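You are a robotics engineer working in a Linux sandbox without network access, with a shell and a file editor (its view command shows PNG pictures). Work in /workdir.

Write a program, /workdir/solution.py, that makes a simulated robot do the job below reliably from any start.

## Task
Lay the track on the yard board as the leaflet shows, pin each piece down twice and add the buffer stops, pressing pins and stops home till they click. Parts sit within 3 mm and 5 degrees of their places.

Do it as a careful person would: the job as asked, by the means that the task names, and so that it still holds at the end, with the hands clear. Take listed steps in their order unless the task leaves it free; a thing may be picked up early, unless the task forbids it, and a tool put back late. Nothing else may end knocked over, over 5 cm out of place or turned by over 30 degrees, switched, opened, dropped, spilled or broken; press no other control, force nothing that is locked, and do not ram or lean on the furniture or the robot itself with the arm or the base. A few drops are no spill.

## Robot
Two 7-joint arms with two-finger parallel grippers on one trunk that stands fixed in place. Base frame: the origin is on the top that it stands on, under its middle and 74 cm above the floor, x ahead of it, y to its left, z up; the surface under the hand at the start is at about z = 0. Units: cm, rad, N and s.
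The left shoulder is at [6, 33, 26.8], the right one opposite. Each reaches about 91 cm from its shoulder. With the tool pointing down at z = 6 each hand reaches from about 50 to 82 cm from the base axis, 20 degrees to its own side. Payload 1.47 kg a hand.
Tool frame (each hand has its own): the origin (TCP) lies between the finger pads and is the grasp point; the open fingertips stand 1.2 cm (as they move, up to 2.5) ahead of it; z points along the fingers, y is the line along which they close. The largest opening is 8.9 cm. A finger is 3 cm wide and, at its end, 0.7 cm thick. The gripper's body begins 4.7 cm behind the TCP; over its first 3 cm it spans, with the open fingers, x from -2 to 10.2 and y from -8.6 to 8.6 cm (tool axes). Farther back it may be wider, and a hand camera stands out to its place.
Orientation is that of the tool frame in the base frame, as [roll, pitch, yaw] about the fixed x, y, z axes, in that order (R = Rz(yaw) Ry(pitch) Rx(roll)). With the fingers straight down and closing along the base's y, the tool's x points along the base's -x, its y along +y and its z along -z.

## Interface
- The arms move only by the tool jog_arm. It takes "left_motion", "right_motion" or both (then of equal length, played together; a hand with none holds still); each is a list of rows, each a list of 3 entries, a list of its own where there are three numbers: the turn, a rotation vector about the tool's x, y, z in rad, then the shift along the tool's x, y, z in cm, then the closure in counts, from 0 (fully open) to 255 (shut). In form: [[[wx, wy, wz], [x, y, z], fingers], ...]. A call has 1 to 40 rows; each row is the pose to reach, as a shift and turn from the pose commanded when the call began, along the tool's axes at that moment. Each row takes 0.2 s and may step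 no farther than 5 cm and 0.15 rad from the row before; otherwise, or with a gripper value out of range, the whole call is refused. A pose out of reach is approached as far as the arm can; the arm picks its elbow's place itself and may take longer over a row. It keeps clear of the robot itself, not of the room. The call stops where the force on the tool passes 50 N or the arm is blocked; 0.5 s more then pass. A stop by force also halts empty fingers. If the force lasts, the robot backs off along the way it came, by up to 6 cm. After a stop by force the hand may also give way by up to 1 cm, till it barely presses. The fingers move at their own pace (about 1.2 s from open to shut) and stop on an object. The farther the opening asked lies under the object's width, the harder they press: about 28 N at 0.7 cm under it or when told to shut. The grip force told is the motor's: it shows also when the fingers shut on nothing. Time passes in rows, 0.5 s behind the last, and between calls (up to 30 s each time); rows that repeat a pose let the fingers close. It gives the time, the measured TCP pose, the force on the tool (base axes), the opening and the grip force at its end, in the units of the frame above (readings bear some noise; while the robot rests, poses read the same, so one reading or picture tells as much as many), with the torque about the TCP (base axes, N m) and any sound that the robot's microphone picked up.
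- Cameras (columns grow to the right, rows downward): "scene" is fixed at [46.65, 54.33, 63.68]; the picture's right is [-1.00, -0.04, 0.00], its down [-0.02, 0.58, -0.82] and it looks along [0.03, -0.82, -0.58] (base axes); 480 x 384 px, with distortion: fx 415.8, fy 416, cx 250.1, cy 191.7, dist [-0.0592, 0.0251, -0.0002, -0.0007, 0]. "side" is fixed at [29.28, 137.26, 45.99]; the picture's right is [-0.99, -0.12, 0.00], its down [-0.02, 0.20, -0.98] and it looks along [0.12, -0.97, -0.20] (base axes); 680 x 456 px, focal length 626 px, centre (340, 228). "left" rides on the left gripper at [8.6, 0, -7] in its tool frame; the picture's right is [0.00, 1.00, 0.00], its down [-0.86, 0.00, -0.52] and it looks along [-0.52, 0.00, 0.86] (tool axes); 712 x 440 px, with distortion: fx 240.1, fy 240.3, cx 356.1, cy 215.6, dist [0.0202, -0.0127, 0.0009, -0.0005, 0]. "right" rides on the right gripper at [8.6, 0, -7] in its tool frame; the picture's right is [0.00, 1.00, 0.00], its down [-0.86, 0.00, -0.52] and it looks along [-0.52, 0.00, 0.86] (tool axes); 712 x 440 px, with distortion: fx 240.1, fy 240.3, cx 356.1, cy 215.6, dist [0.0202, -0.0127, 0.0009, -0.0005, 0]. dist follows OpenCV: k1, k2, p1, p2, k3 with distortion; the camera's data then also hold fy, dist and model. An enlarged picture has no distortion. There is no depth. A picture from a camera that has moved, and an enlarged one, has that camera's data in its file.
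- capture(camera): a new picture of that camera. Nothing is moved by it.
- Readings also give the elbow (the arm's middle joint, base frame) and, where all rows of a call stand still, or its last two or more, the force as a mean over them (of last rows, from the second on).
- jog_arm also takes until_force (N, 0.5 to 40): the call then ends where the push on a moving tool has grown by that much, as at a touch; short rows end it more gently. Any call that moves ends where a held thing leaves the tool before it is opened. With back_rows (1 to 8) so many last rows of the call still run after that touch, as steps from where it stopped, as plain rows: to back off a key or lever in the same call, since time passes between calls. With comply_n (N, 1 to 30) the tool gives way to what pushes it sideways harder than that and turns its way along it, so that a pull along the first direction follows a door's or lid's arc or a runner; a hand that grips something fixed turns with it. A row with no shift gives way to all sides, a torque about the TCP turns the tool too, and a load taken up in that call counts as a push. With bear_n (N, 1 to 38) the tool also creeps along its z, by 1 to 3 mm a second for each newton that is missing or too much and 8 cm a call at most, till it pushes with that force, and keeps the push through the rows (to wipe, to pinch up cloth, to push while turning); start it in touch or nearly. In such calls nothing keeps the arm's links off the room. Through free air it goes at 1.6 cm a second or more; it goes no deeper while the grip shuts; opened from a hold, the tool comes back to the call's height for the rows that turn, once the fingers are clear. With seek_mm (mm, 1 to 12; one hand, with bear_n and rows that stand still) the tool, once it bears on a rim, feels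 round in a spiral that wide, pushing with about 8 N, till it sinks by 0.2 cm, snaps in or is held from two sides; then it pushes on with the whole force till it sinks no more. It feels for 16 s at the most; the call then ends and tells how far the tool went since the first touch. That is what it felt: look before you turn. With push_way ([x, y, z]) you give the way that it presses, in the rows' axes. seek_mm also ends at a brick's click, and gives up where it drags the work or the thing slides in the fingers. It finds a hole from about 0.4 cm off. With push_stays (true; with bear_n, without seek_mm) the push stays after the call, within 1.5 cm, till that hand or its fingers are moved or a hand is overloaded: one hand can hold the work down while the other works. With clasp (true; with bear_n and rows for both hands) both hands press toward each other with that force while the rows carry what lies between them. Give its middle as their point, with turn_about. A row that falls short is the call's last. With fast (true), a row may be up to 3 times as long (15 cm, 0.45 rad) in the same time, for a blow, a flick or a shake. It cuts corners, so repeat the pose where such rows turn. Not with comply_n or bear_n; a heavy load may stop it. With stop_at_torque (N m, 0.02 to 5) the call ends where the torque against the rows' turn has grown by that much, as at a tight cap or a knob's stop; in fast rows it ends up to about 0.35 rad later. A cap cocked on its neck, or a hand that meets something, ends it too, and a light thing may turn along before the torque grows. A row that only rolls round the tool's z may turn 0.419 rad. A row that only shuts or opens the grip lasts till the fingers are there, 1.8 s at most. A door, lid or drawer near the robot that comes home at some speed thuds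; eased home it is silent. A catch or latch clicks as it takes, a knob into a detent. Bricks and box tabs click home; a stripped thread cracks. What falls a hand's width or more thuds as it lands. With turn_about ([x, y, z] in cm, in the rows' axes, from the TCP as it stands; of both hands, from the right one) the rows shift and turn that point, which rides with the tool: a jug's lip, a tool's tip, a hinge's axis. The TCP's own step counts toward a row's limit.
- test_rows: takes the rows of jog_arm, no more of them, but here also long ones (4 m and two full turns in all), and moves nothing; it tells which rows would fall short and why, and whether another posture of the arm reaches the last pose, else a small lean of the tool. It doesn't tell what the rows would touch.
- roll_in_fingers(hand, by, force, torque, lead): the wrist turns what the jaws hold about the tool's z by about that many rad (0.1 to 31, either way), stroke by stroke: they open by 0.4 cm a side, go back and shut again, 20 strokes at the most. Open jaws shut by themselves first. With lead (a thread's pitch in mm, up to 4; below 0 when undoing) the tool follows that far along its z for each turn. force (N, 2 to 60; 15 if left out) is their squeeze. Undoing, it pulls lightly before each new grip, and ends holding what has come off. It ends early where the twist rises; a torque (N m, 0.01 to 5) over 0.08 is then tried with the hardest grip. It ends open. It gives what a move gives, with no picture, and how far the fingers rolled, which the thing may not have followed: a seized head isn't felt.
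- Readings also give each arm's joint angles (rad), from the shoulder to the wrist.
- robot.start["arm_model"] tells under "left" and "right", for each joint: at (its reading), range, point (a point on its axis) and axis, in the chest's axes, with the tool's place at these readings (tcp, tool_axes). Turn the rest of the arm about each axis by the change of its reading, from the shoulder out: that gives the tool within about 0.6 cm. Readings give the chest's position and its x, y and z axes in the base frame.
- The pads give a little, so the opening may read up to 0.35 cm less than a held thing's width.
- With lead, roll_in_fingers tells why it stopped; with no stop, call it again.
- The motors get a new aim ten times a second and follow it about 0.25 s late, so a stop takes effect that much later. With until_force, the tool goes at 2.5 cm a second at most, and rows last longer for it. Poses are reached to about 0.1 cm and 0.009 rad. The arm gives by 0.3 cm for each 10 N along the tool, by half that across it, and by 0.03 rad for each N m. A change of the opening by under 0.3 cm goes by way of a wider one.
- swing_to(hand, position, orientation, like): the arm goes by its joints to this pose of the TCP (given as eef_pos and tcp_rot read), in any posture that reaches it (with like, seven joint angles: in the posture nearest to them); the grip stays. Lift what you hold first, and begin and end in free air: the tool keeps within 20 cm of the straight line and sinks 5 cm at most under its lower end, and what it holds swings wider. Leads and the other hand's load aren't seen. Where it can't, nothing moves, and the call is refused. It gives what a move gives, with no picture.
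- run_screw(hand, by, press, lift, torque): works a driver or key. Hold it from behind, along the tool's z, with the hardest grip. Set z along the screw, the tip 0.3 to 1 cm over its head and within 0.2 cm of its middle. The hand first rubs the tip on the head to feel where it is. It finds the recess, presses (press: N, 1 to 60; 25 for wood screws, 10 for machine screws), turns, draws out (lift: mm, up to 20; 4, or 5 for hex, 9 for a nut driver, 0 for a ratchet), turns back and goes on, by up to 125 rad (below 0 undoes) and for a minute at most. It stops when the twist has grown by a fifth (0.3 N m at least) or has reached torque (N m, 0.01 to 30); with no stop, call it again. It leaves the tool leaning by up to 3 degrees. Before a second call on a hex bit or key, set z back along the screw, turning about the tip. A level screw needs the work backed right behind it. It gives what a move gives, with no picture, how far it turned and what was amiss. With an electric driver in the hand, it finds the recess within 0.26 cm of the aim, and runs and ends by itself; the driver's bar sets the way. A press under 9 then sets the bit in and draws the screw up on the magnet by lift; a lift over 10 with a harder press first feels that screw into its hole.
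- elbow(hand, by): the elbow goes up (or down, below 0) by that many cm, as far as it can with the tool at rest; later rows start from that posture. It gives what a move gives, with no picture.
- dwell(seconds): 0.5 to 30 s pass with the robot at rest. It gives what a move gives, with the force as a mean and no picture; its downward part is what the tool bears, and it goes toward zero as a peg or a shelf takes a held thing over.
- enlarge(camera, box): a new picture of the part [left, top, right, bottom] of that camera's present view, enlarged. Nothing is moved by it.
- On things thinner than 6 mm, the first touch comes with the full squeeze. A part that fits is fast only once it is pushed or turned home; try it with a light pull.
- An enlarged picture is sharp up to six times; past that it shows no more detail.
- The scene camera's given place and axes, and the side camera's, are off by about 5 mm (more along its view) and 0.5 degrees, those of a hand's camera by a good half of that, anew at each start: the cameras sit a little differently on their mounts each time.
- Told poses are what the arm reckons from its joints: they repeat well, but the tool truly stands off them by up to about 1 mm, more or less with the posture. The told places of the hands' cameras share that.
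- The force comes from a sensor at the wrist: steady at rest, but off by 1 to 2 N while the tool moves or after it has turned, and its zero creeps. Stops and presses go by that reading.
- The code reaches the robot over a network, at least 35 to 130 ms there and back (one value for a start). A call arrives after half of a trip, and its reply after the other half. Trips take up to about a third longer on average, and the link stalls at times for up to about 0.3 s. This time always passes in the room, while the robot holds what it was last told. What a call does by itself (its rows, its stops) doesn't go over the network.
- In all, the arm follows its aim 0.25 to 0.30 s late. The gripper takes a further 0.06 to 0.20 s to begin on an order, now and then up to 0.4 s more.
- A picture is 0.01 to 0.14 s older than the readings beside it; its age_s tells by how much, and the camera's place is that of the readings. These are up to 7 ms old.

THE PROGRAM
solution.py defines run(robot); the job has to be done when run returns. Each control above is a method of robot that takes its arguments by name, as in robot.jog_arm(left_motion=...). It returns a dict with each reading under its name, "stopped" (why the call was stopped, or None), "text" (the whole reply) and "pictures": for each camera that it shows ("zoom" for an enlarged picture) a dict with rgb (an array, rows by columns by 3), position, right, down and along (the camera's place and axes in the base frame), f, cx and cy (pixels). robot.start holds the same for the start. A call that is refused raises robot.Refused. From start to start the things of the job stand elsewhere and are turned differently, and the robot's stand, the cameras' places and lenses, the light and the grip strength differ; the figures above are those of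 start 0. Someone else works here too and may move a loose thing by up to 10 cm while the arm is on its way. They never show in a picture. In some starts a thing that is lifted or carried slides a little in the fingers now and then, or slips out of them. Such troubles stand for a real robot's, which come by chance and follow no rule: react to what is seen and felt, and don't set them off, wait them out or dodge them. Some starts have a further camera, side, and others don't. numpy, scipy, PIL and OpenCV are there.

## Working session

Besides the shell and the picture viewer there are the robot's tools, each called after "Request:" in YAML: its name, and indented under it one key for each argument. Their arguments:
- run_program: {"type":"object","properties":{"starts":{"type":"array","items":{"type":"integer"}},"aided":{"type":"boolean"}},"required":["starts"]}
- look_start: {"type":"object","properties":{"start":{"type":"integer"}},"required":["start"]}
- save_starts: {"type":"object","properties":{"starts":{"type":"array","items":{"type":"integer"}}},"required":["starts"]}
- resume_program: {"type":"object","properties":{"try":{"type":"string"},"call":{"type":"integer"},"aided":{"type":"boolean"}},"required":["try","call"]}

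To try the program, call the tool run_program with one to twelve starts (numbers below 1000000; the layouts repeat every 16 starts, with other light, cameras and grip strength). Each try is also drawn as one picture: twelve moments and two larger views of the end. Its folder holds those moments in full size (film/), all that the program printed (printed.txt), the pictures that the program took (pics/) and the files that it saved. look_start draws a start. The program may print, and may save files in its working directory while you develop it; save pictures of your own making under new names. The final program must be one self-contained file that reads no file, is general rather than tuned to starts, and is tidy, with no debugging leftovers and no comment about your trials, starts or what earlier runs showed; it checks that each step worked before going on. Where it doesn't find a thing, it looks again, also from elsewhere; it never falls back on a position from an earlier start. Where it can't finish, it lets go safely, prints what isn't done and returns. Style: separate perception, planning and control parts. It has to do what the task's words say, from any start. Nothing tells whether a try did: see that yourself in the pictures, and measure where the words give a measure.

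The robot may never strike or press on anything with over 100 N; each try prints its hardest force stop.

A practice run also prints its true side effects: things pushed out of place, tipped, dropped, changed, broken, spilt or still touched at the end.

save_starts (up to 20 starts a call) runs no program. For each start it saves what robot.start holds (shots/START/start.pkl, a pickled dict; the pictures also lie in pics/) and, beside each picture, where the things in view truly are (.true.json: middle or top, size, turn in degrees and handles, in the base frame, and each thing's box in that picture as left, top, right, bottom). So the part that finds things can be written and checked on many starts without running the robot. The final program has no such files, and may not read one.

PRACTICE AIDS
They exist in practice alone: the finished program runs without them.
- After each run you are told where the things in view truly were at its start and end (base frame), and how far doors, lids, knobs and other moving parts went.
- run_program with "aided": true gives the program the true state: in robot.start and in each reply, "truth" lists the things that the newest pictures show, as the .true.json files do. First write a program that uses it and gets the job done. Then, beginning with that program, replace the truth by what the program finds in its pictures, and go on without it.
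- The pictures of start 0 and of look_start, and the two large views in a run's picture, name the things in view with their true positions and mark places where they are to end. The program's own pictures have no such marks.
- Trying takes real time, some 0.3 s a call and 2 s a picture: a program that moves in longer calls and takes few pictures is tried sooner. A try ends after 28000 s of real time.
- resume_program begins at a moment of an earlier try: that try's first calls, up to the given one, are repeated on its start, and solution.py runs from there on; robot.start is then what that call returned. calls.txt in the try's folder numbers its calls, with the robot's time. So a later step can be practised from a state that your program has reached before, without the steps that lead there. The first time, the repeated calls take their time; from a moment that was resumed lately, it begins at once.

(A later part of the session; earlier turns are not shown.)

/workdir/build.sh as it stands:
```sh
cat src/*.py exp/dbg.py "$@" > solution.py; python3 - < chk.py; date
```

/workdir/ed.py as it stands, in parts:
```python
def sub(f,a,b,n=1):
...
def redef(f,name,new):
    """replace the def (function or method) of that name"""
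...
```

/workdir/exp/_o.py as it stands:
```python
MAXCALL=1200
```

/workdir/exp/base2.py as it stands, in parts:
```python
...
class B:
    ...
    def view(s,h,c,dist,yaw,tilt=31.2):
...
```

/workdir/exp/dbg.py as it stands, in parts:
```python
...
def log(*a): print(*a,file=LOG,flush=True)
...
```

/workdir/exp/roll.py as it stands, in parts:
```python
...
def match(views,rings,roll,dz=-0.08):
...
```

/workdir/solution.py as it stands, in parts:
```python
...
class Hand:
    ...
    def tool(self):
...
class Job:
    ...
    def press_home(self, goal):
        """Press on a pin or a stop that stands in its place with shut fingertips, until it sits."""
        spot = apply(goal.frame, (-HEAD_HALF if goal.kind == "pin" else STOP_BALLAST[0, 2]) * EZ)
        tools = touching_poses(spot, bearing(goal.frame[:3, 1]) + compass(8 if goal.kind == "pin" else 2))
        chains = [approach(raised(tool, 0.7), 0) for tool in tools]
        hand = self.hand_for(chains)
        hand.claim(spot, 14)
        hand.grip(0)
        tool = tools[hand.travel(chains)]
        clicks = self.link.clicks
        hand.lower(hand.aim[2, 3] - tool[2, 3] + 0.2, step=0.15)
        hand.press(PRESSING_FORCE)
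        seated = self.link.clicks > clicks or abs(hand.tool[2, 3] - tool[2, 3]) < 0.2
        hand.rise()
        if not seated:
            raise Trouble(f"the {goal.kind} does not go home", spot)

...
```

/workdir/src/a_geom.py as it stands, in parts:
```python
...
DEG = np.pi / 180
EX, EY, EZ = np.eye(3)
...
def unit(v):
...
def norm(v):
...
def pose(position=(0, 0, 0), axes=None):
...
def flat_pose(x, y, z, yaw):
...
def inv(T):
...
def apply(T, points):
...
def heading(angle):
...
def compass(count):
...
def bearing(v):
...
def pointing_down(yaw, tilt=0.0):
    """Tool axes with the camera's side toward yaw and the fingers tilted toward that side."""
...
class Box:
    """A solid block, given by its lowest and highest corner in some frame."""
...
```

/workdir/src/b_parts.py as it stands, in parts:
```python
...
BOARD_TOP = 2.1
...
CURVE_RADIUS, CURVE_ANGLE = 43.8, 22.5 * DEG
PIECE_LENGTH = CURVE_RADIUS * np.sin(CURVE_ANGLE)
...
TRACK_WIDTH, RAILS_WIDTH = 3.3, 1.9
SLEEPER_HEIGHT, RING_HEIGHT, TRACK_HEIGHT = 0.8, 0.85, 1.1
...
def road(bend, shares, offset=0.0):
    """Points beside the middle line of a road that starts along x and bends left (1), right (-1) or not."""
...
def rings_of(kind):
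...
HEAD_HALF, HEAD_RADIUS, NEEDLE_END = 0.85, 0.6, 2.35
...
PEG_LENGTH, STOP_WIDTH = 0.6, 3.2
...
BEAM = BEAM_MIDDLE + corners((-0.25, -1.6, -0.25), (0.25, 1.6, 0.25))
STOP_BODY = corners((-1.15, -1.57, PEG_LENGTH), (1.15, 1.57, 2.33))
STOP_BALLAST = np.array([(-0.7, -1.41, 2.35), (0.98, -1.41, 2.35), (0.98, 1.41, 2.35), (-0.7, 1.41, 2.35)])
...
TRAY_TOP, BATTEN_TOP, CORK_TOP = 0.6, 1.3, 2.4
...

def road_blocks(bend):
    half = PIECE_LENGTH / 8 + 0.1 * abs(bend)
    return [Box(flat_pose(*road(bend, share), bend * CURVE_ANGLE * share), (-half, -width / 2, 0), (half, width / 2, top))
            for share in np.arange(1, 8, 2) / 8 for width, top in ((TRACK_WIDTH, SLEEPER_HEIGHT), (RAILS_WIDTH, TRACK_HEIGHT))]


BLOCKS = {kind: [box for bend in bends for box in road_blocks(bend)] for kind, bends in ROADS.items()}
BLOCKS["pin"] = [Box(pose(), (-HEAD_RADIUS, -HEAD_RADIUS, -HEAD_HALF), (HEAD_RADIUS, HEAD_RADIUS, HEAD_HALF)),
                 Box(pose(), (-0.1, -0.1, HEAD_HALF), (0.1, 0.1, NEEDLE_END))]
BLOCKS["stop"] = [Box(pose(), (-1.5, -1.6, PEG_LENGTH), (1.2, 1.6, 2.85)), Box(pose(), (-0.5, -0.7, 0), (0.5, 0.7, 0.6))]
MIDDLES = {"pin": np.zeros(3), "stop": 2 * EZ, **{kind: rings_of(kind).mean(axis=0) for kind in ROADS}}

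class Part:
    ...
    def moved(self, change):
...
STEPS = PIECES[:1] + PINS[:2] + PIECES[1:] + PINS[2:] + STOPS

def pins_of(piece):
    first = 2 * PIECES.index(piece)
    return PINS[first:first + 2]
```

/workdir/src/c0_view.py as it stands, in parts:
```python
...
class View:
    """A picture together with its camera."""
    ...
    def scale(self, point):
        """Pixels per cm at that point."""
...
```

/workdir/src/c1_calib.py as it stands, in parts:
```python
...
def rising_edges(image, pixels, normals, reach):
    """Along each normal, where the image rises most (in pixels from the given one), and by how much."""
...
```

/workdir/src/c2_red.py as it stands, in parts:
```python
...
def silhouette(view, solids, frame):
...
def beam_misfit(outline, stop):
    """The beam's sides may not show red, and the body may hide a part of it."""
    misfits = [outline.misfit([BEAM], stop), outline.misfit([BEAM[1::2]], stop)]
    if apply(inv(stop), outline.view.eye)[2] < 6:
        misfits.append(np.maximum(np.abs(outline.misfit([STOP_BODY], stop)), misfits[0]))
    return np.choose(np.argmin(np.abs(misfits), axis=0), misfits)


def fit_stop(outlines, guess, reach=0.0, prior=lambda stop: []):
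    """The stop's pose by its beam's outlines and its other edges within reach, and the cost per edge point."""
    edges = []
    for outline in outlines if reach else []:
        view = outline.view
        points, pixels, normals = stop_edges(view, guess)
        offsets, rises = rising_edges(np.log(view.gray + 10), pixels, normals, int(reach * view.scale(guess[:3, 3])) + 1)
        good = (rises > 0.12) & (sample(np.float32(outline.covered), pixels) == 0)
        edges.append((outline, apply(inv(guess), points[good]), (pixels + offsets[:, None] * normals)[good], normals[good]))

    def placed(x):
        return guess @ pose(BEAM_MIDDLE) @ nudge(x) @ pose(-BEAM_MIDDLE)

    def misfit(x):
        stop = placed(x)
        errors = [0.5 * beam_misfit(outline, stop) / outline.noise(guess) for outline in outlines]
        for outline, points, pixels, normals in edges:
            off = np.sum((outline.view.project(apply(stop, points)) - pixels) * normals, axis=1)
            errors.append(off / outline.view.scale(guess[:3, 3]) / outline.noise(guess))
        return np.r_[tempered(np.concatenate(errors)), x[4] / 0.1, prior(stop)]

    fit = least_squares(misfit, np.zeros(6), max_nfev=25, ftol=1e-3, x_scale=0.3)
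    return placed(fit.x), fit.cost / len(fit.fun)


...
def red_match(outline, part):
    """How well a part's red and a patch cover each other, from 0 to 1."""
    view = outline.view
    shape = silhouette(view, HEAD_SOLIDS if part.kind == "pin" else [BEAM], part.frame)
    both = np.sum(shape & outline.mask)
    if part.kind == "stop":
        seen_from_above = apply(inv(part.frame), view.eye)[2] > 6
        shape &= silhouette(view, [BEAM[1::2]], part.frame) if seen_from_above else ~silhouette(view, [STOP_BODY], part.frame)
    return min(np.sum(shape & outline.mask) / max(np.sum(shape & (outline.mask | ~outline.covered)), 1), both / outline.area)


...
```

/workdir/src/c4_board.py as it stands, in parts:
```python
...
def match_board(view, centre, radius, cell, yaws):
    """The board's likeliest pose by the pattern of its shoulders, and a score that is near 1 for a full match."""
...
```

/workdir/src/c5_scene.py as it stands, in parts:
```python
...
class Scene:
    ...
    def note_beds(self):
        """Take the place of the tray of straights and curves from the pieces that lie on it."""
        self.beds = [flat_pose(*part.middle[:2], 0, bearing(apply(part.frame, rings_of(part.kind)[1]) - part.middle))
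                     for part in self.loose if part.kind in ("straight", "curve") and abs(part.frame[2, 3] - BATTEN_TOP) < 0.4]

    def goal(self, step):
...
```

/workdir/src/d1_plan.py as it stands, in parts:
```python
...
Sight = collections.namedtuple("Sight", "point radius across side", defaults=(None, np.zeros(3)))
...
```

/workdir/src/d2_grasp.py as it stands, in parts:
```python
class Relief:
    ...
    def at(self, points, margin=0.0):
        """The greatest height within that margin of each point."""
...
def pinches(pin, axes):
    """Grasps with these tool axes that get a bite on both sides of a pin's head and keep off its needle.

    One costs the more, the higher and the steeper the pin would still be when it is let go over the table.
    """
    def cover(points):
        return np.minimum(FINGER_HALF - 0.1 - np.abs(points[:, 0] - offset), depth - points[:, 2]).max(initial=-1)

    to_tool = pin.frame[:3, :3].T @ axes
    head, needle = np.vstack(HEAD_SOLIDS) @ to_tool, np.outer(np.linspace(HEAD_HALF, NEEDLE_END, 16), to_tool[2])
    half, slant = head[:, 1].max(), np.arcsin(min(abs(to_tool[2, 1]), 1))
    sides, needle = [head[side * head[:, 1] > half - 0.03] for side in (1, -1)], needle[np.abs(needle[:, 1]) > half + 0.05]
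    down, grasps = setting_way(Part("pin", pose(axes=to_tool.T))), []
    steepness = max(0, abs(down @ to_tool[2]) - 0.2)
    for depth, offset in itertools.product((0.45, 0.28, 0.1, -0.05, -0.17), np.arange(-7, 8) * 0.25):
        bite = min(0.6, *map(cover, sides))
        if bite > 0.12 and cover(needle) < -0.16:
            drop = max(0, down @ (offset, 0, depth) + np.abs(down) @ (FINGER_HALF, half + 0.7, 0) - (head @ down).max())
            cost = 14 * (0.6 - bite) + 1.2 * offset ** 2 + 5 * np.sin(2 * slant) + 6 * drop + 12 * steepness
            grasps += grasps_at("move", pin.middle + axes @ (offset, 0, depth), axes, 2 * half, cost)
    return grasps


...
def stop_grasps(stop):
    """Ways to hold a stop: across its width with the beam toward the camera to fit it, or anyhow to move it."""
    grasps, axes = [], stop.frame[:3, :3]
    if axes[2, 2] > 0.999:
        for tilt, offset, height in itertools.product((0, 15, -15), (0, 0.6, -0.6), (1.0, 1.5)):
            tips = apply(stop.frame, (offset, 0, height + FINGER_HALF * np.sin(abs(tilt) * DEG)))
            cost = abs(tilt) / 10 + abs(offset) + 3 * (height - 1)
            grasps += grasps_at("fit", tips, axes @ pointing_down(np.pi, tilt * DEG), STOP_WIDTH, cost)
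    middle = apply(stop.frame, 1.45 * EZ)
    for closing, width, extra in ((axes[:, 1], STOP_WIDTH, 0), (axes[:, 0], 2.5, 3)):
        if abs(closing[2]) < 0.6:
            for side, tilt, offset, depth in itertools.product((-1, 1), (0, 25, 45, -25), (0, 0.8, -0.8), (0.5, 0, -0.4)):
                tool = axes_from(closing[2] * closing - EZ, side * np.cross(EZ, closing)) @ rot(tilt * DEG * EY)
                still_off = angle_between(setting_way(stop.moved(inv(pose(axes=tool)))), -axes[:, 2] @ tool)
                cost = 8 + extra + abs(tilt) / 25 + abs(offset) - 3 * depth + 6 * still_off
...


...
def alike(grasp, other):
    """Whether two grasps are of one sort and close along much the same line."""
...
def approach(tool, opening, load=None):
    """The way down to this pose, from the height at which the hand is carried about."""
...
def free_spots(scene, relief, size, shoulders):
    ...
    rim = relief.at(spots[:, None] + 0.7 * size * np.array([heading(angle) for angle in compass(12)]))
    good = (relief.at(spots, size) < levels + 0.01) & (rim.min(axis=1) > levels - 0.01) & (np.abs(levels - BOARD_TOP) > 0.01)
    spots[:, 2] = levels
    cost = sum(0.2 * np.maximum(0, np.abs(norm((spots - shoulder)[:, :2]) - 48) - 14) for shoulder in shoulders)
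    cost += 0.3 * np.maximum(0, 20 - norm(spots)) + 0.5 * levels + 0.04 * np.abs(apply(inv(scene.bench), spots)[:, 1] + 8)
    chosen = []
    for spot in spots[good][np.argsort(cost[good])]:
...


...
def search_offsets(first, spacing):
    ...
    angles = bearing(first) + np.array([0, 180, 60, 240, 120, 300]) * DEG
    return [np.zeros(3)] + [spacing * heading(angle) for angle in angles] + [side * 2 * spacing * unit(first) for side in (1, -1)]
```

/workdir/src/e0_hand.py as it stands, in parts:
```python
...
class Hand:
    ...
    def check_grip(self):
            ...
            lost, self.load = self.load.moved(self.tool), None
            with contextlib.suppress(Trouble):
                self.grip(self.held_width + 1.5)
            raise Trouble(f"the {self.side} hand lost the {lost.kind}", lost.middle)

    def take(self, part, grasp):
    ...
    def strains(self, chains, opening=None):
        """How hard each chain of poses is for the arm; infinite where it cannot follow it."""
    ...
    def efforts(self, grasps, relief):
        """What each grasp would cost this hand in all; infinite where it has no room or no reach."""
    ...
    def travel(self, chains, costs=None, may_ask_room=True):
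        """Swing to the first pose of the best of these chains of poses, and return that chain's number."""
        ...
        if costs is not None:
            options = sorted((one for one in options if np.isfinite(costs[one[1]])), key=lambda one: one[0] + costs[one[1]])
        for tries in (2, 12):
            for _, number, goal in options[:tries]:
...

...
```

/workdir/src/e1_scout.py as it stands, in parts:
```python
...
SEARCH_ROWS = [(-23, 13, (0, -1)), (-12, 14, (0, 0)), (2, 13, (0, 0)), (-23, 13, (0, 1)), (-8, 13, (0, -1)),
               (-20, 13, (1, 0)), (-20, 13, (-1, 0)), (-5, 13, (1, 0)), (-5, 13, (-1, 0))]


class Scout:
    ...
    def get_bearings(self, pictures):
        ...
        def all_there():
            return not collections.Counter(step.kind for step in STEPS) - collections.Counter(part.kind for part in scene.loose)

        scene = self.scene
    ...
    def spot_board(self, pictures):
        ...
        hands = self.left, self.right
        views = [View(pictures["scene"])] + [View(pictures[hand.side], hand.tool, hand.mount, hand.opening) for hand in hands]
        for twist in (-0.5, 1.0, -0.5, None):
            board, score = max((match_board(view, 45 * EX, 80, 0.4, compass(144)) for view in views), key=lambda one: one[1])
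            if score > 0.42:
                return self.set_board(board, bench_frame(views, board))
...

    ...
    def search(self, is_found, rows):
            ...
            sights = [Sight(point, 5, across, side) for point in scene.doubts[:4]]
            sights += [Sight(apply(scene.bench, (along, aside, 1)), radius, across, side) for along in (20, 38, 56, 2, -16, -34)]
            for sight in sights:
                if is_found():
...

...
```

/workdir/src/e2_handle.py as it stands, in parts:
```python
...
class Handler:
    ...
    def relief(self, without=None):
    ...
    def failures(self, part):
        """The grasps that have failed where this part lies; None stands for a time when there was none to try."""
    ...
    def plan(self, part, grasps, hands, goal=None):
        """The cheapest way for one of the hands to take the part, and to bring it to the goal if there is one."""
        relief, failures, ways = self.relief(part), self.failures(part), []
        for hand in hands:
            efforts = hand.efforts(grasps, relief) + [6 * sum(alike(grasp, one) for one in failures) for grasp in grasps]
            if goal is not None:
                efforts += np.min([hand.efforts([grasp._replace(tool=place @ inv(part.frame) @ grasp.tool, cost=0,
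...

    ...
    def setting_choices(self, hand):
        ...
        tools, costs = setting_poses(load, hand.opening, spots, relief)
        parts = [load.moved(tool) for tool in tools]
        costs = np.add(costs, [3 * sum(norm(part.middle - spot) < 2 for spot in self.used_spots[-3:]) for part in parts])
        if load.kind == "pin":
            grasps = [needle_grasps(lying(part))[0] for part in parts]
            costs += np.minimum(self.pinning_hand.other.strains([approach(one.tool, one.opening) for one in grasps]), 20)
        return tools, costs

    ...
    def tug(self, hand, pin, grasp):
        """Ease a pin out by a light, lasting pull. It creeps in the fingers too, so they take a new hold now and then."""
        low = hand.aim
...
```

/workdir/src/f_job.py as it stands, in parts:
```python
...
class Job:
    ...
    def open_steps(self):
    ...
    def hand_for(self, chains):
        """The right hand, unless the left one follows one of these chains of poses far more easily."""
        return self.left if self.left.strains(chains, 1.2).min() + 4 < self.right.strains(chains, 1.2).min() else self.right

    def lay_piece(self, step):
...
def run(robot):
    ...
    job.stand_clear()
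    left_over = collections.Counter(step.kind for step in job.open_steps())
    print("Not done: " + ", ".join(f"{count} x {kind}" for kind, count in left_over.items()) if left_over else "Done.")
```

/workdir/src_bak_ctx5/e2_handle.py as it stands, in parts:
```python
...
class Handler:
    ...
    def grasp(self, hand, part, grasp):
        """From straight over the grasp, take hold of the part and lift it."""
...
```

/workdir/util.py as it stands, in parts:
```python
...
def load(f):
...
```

```bash
cd /workdir && cat > t_wrap.py <<'EOF'
from ed import *
redef('b_parts','road_blocks','''
def road_blocks(bend):
    half = PIECE_LENGTH / 8 + 0.1 * abs(bend)
    frames = [flat_pose(*road(bend, share), bend * CURVE_ANGLE * share) for share in np.arange(1, 8, 2) / 8]
    return [Box(frame, (-half, -width / 2, 0), (half, width / 2, top))
            for frame in frames for width, top in ((TRACK_WIDTH, SLEEPER_HEIGHT), (RAILS_WIDTH, TRACK_HEIGHT))]
''')
sub('b_parts','''(1.2, 1.6, 2.85)), Box(pose(), (-0.5, -0.7, 0), (0.5, 0.7, 0.6))]''','''(1.2, 1.6, 2.85)),
                  Box(pose(), (-0.5, -0.7, 0), (0.5, 0.7, PEG_LENGTH))]''')
sub('c2_red','''        offsets, rises = rising_edges(np.log(view.gray + 10), pixels, normals, int(reach * view.scale(guess[:3, 3])) + 1)
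''','''        pixel_reach = int(reach * view.scale(guess[:3, 3])) + 1
        offsets, rises = rising_edges(np.log(view.gray + 10), pixels, normals, pixel_reach)
''')
sub('c2_red','''        edges.append((outline, apply(inv(guess), points[good]), (pixels + offsets[:, None] * normals)[good], normals[good]))
''','''        seen = pixels + offsets[:, None] * normals
        edges.append((outline, apply(inv(guess), points[good]), seen[good], normals[good]))
''')
sub('c2_red','''    if part.kind == "stop":
        seen_from_above = apply(inv(part.frame), view.eye)[2] > 6
        shape &= silhouette(view, [BEAM[1::2]], part.frame) if seen_from_above else ~silhouette(view, [STOP_BODY], part.frame)
    return min(np.sum(shape & outline.mask) / max(np.sum(shape & (outline.mask | ~outline.covered)), 1), both / outline.area)
''','''    if part.kind == "stop" and apply(inv(part.frame), view.eye)[2] > 6:
        shape &= silhouette(view, [BEAM_TOP], part.frame)
    elif part.kind == "stop":
        shape &= ~silhouette(view, [STOP_BODY], part.frame)
    uncovered = np.sum(shape & (outline.mask | ~outline.covered))
    return min(np.sum(shape & outline.mask) / max(uncovered, 1), both / outline.area)
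''')
sub('c2_red','BEAM[1::2]','BEAM_TOP')
sub('b_parts','''STOP_BODY = ''','''BEAM_TOP = BEAM[1::2]
STOP_BODY = ''')
sub('c5_scene','''        self.beds = [flat_pose(*part.middle[:2], 0, bearing(apply(part.frame, rings_of(part.kind)[1]) - part.middle))
                     for part in self.loose if part.kind in ("straight", "curve") and abs(part.frame[2, 3] - BATTEN_TOP) < 0.4]
''','''        pieces = [part for part in self.loose if part.kind in ("straight", "curve")]
        self.beds = [flat_pose(*part.middle[:2], 0, bearing(apply(part.frame, rings_of(part.kind)[1]) - part.middle))
                     for part in pieces if abs(part.frame[2, 3] - BATTEN_TOP) < 0.4]
''')
sub('d2_grasp','''    sides, needle = [head[side * head[:, 1] > half - 0.03] for side in (1, -1)], needle[np.abs(needle[:, 1]) > half + 0.05]
''','''    sides = [head[side * head[:, 1] > half - 0.03] for side in (1, -1)]
    needle = needle[np.abs(needle[:, 1]) > half + 0.05]
''')
sub('d2_grasp','''    middle = apply(stop.frame, 1.45 * EZ)
''','''    middle = apply(stop.frame, 1.45 * EZ)
    variants = list(itertools.product((-1, 1), (0, 25, 45, -25), (0, 0.8, -0.8), (0.5, 0, -0.4)))
''')
sub('d2_grasp','''in itertools.product((-1, 1), (0, 25, 45, -25), (0, 0.8, -0.8), (0.5, 0, -0.4)):''','''in variants:''')
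sub('d2_grasp','''    good = (relief.at(spots, size) < levels + 0.01) & (rim.min(axis=1) > levels - 0.01) & (np.abs(levels - BOARD_TOP) > 0.01)
''','''    good = (relief.at(spots, size) < levels + 0.01) & (rim.min(axis=1) > levels - 0.01)
    good &= np.abs(levels - BOARD_TOP) > 0.01
''')
sub('d2_grasp','''    cost += 0.3 * np.maximum(0, 20 - norm(spots)) + 0.5 * levels + 0.04 * np.abs(apply(inv(scene.bench), spots)[:, 1] + 8)
''','''    aside = apply(inv(scene.bench), spots)[:, 1]
    cost += 0.3 * np.maximum(0, 20 - norm(spots)) + 0.5 * levels + 0.04 * np.abs(aside + 8)
''')
sub('d2_grasp','''    return [np.zeros(3)] + [spacing * heading(angle) for angle in angles] + [side * 2 * spacing * unit(first) for side in (1, -1)]
''','''    farther = [side * 2 * spacing * unit(first) for side in (1, -1)]
    return [np.zeros(3)] + [spacing * heading(angle) for angle in angles] + farther
''')
sub('e0_hand','''            options = sorted((one for one in options if np.isfinite(costs[one[1]])), key=lambda one: one[0] + costs[one[1]])
''','''            options = [(strain + costs[number], number, goal) for strain, number, goal in options]
            options = sorted((option for option in options if np.isfinite(option[0])), key=lambda option: option[0])
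''')
sub('e1_scout','''            return not collections.Counter(step.kind for step in STEPS) - collections.Counter(part.kind for part in scene.loose)
''','''            return not count_kinds(STEPS) - count_kinds(scene.loose)
''')
sub('b_parts','''def pins_of(piece):''','''def count_kinds(parts):
    return collections.Counter(part.kind for part in parts)


def pins_of(piece):''')
sub('f_job','''collections.Counter(step.kind for step in job.open_steps())''','count_kinds(job.open_steps())')
sub('e1_scout','''        views = [View(pictures["scene"])] + [View(pictures[hand.side], hand.tool, hand.mount, hand.opening) for hand in hands]
''','''        views = [View(pictures["scene"])]
        views += [View(pictures[hand.side], hand.tool, hand.mount, hand.opening) for hand in hands]
''')
sub('e1_scout','''            board, score = max((match_board(view, 45 * EX, 80, 0.4, compass(144)) for view in views), key=lambda one: one[1])
''','''            matches = [match_board(view, 45 * EX, 80, 0.4, compass(144)) for view in views]
            board, score = max(matches, key=lambda match: match[1])
''')
sub('e1_scout','''            with contextlib.suppress(Trouble):
                hand.travel([[pose(place, pointing_down(bearing(-bench[:3, 1]) + twist, 22 * DEG))] for twist in twists],
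                            3 * np.abs(twists))
''','''            chains = [[pose(place, pointing_down(bearing(-bench[:3, 1]) + twist, 22 * DEG))] for twist in twists]
            with contextlib.suppress(Trouble):
                hand.travel(chains, 3 * np.abs(twists))
''')
sub('e1_scout','''            sights += [Sight(apply(scene.bench, (along, aside, 1)), radius, across, side) for along in (20, 38, 56, 2, -16, -34)]
''','''            sights += [Sight(apply(scene.bench, (along, aside, 1)), radius, across, side) for along in SEARCH_STATIONS]
''')
sub('e1_scout','''(-5, 13, (1, 0)), (-5, 13, (-1, 0))]
''','''(-5, 13, (1, 0)), (-5, 13, (-1, 0))]
SEARCH_STATIONS = (20, 38, 56, 2, -16, -34)
''')
sub('e2_handle','''            efforts = hand.efforts(grasps, relief) + [6 * sum(alike(grasp, one) for one in failures) for grasp in grasps]
''','''            efforts = hand.efforts(grasps, relief) + penalties
''')
sub('e2_handle','''        relief, failures, ways = self.relief(part), self.failures(part), []
''','''        relief, failures, ways = self.relief(part), self.failures(part), []
        penalties = [6 * sum(alike(grasp, failure) for failure in failures) for grasp in grasps]
''')
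sub('e2_handle','''        parts = [load.moved(tool) for tool in tools]
        costs = np.add(costs, [3 * sum(norm(part.middle - spot) < 2 for spot in self.used_spots[-3:]) for part in parts])
''','''        parts, recent = [load.moved(tool) for tool in tools], self.used_spots[-3:]
        costs = np.add(costs, [3 * sum(norm(part.middle - spot) < 2 for spot in recent) for part in parts])
''')
sub('e2_handle','''            costs += np.minimum(self.pinning_hand.other.strains([approach(one.tool, one.opening) for one in grasps]), 20)
''','''            chains = [approach(grasp.tool, grasp.opening) for grasp in grasps]
            costs += np.minimum(self.pinning_hand.other.strains(chains), 20)
''')
sub('e2_handle','''It creeps in the fingers too, so they take a new hold now and then.''','''It creeps in the fingers too, so they grip anew now and then.''')
sub('f_job','''        return self.left if self.left.strains(chains, 1.2).min() + 4 < self.right.strains(chains, 1.2).min() else self.right
''','''        left, right = (hand.strains(chains, 2 * HEAD_RADIUS).min() for hand in (self.left, self.right))
        return self.left if left + 4 < right else self.right
''')
EOF
python3 t_wrap.py && awk 'length>120 {print FILENAME":"FNR": "length}' src/*.py; UNUSED=1 sh build.sh exp/_o.py; ./snd 049; ./snd 036
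```

```text
unused [] []
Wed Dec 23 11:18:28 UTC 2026
101:  12 snap  | 102:  12 snap  | 103:  12 snap  | 104:  12 snap  | 92:  12 snap  | 93:  12 snap  | 94:  12 snap  | 95:  12 snap  | 96:  12 snap  | 97:  12 snap  | 98:  4 pop 16 snap  | 99:  2 pop 14 snap  | 
80:  12 snap  | 81:  12 snap  | 82:  12 snap  | 83:  1 pop 12 snap  | 84:  12 snap  | 85:  1 pop 12 snap  | 86:  12 snap  | 87:  12 snap  | 88:  12 snap  | 89:  12 snap  | 90:  12 snap  | 91:  12 snap  | 
```

```bash
cd /workdir && cat lg snd; for r in 049_98 049_99 036_83 036_85; do echo == $r; ./lg $r | grep -n -B4 -A1 "pop" | cut -c1-210 | head -14; done
```

```text
#!/bin/bash
# lg RUN_START [lo hi] : log without calls, or with calls between lo and hi
f=runs/${1/_/_start}/log.txt
if [ -z "$2" ]; then grep -v '^#' $f | cut -c1-${W:-330}; else awk -v a=$2 -v b=$3 '/^# /{n=$2} n>=a && n<=b' $f | cut -c1-${W:-230}; fi
#!/bin/bash
for d in runs/$1_*; do echo -n "${d##*start}: "; grep -o "heard: [a-z, ]*" $d/log.txt | sed 's/heard: //' | sort | uniq -c | tr -s ' \n' ' '; echo -n " | "; done; echo
== 049_98
== 049_99
== 036_83
== 036_85
```

```bash
cd /workdir && for r in 049_start98 049_start99 036_start83 036_start85; do echo == $r; grep -B4 -A1 "pop" runs/$r/log.txt | cut -c1-190 | head -6; done; echo; echo NORMAL; for r in 049_start92 049_start93 049_start94; do grep -B2 -A2 "snap" runs/$r/log.txt | tail -5 | cut -c1-190; done
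```

```text
== 049_start98
# 862 jog l t1246 [26.74 -2.73  5.9 ] F [0.3 0.1 0.4] w 3.19   
# 863 jog l t1247 [27.19 -2.72  5.83] F [ 0.2  0.2 -0.1] w 3.19   
# 864 jog l t1248 [27.23 -2.79  5.51] F [0.1 0.1 0. ] w 3.19 uf stopped in row 3 (left hand): the force on the tool changed by as much as was asked; the commanded pose now lies on the row's 
# 865 jog l t1251 [27.18 -2.94  4.95] F [ 2.5 -1.4 -0.8] w 3.19 uf stopped in row 8 (left hand): the force on the tool changed by as much as was asked; the commanded pose now lies on the row
# 866 jog l t1251 [27.22 -2.91  4.94] F [ 1.9 -0.9  1.3] w 3.19   ['heard: pop']
# 867 jog l t1253 [27.32 -2.86  4.83] F [-0.1  0.2  0. ] w 4.41   ['heard: snap']
== 049_start99
> push_in  right  0.25
# 786 jog r t1211 [26.28 -2.87  6.41] F [ 0.3 -0.1  0.2] w 3.2   
# 787 jog r t1213 [26.29 -2.7   6.  ] F [0.5 0.6 0.3] w 3.2 uf stopped in row 4 (right hand): the force on the tool changed by as much as was asked; the commanded pose now lies on the row's 
# 788 jog r t1215 [26.4  -2.36  5.45] F [ 1.5  4.3 -1.4] w 3.2 uf stopped in row 7 (right hand): the force on the tool changed by as much as was asked; the commanded pose now lies on the row
# 789 jog r t1216 [26.37 -2.34  5.44] F [0.  1.2 0.8] w 3.2   ['heard: pop']
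# 790 jog r t1217 [26.27 -2.43  5.45] F [0.2 0.3 0.1] w 4.39   
== 036_start83
# 646 jog r t972 [26.07 -2.8   6.54] F [ 0.3 -0.1 -0.2] w 3.2   
# 647 jog r t973 [26.58 -2.92  6.33] F [ 0.  -0.1 -0.1] w 3.2   
# 648 jog r t975 [26.54 -2.83  6.04] F [ 0.7  1.1 -0.5] w 3.2 uf stopped in row 4 (right hand): the force on the tool changed by as much as was asked; the commanded pose now lies on the row'
# 649 jog r t976 [26.49 -2.67  5.68] F [ 1.6  0.9 -2.2] w 3.2 uf stopped in row 6 (right hand): the force on the tool changed by as much as was asked; the commanded pose now lies on the row'
# 650 jog r t978 [26.55 -2.54  5.78] F [ 0.1 -0.2 -0.2] w 4.39   ['heard: pop']
# 651 jog r t979 [26.6  -2.59  8.63] F [0.1 0.4 0.2] w 4.39   
== 036_start85
> push_in  left  0.25
# 719 jog l t1136 [26.75  3.75  5.81] F [-0.1  0.2  0.1] w 3.18   
# 720 jog l t1138 [26.96  3.73  5.37] F [-0.9  0.5 -0.5] w 3.18 uf stopped in row 5 (left hand): the force on the tool changed by as much as was asked; the commanded pose now lies on the row
# 721 jog l t1139 [27.02  3.76  4.97] F [ 0.1 -2.2 -2.1] w 3.18 uf stopped in row 5 (left hand): the force on the tool changed by as much as was asked; the commanded pose now lies on the row
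# 722 jog l t1140 [27.07  3.66  5.06] F [ 0.1 -0.1 -0.3] w 4.41   ['heard: pop']
# 723 jog l t1142 [27.02  3.67  8.62] F [ 0.1 -0.1  0.1] w 4.41   

NORMAL
> push_in  left  0.25
# 805 jog l t1327 [26.98 -2.86  5.86] F [-0.2  0.1 -0.3] w 3.2   
# 806 jog l t1328 [27.08 -2.91  5.1 ] F [ 0.8 -1.8 -2.9] w 3.2 uf stopped in row 5 (left hand): the force on the tool changed by as much as was asked; the commanded pose now lies on the row'
# 807 jog l t1330 [27.1  -2.9   5.09] F [-0.2 -0.4  0.5] w 3.2 uf stopped in row 7 (left hand): the force on the tool changed by as much as was asked; the commanded pose now lies on the row'
# 808 jog l t1331 [27.07 -2.91  5.1 ] F [ 1.1 -2.2  0.7] w 3.2   
# 867 jog r t1424 [26.84 -3.01  6.08] F [ 0.4 -0.1  0. ] w 3.2   
# 868 jog r t1425 [26.92 -2.82  5.76] F [-0.8  1.1  0.1] w 3.2 uf stopped in row 4 (right hand): the force on the tool changed by as much as was asked; the commanded pose now lies on the row
# 869 jog r t1427 [27.   -2.61  5.28] F [-1.2  4.4 -2.6] w 3.2 uf stopped in row 7 (right hand): the force on the tool changed by as much as was asked; the commanded pose now lies on the row
# 870 jog r t1428 [26.98 -2.59  5.29] F [-1.1  2.6  2.1] w 3.2   
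# 871 jog r t1430 [26.94 -2.55  5.19] F [-0.2  0.   0.1] w 4.39   
# 733 jog l t1127 [26.83 -3.32  5.83] F [-0.2 -0.4  0.2] w 3.19   
# 734 jog l t1128 [26.89 -3.35  5.61] F [ 0.2 -0.1  0.1] w 3.19 uf stopped in row 3 (left hand): the force on the tool changed by as much as was asked; the commanded pose now lies on the row
# 735 jog l t1130 [27.08 -3.29  5.01] F [-0.8 -2.5  0.3] w 3.19 uf stopped in row 8 (left hand): the force on the tool changed by as much as was asked; the commanded pose now lies on the row
# 736 jog l t1131 [27.07 -3.28  5.01] F [-1.7 -2.1  1.6] w 3.19   
# 737 jog l t1132 [27.08 -3.43  4.9 ] F [0.2 0.2 0. ] w 4.39   
```

```bash
cd /workdir && python3 - <<'EOF'
from ed import *
sub('f_job','abs(hand.tool[2, 3] - tool[2, 3]) < 0.2','-0.35 < hand.tool[2, 3] - tool[2, 3] < 0.2')
EOF
cat src/*.py > solution.py && UNUSED=1 python3 - < chk.py; wc solution.py; grep -n "open(\|pickle\|print(" solution.py
```

```text
unused ['run'] []
  2716  16131 133938 solution.py
2713:        print("Giving up:", setback)
2716:    print("Not done: " + ", ".join(f"{count} x {kind}" for kind, count in left_over.items()) if left_over else "Done.")
```

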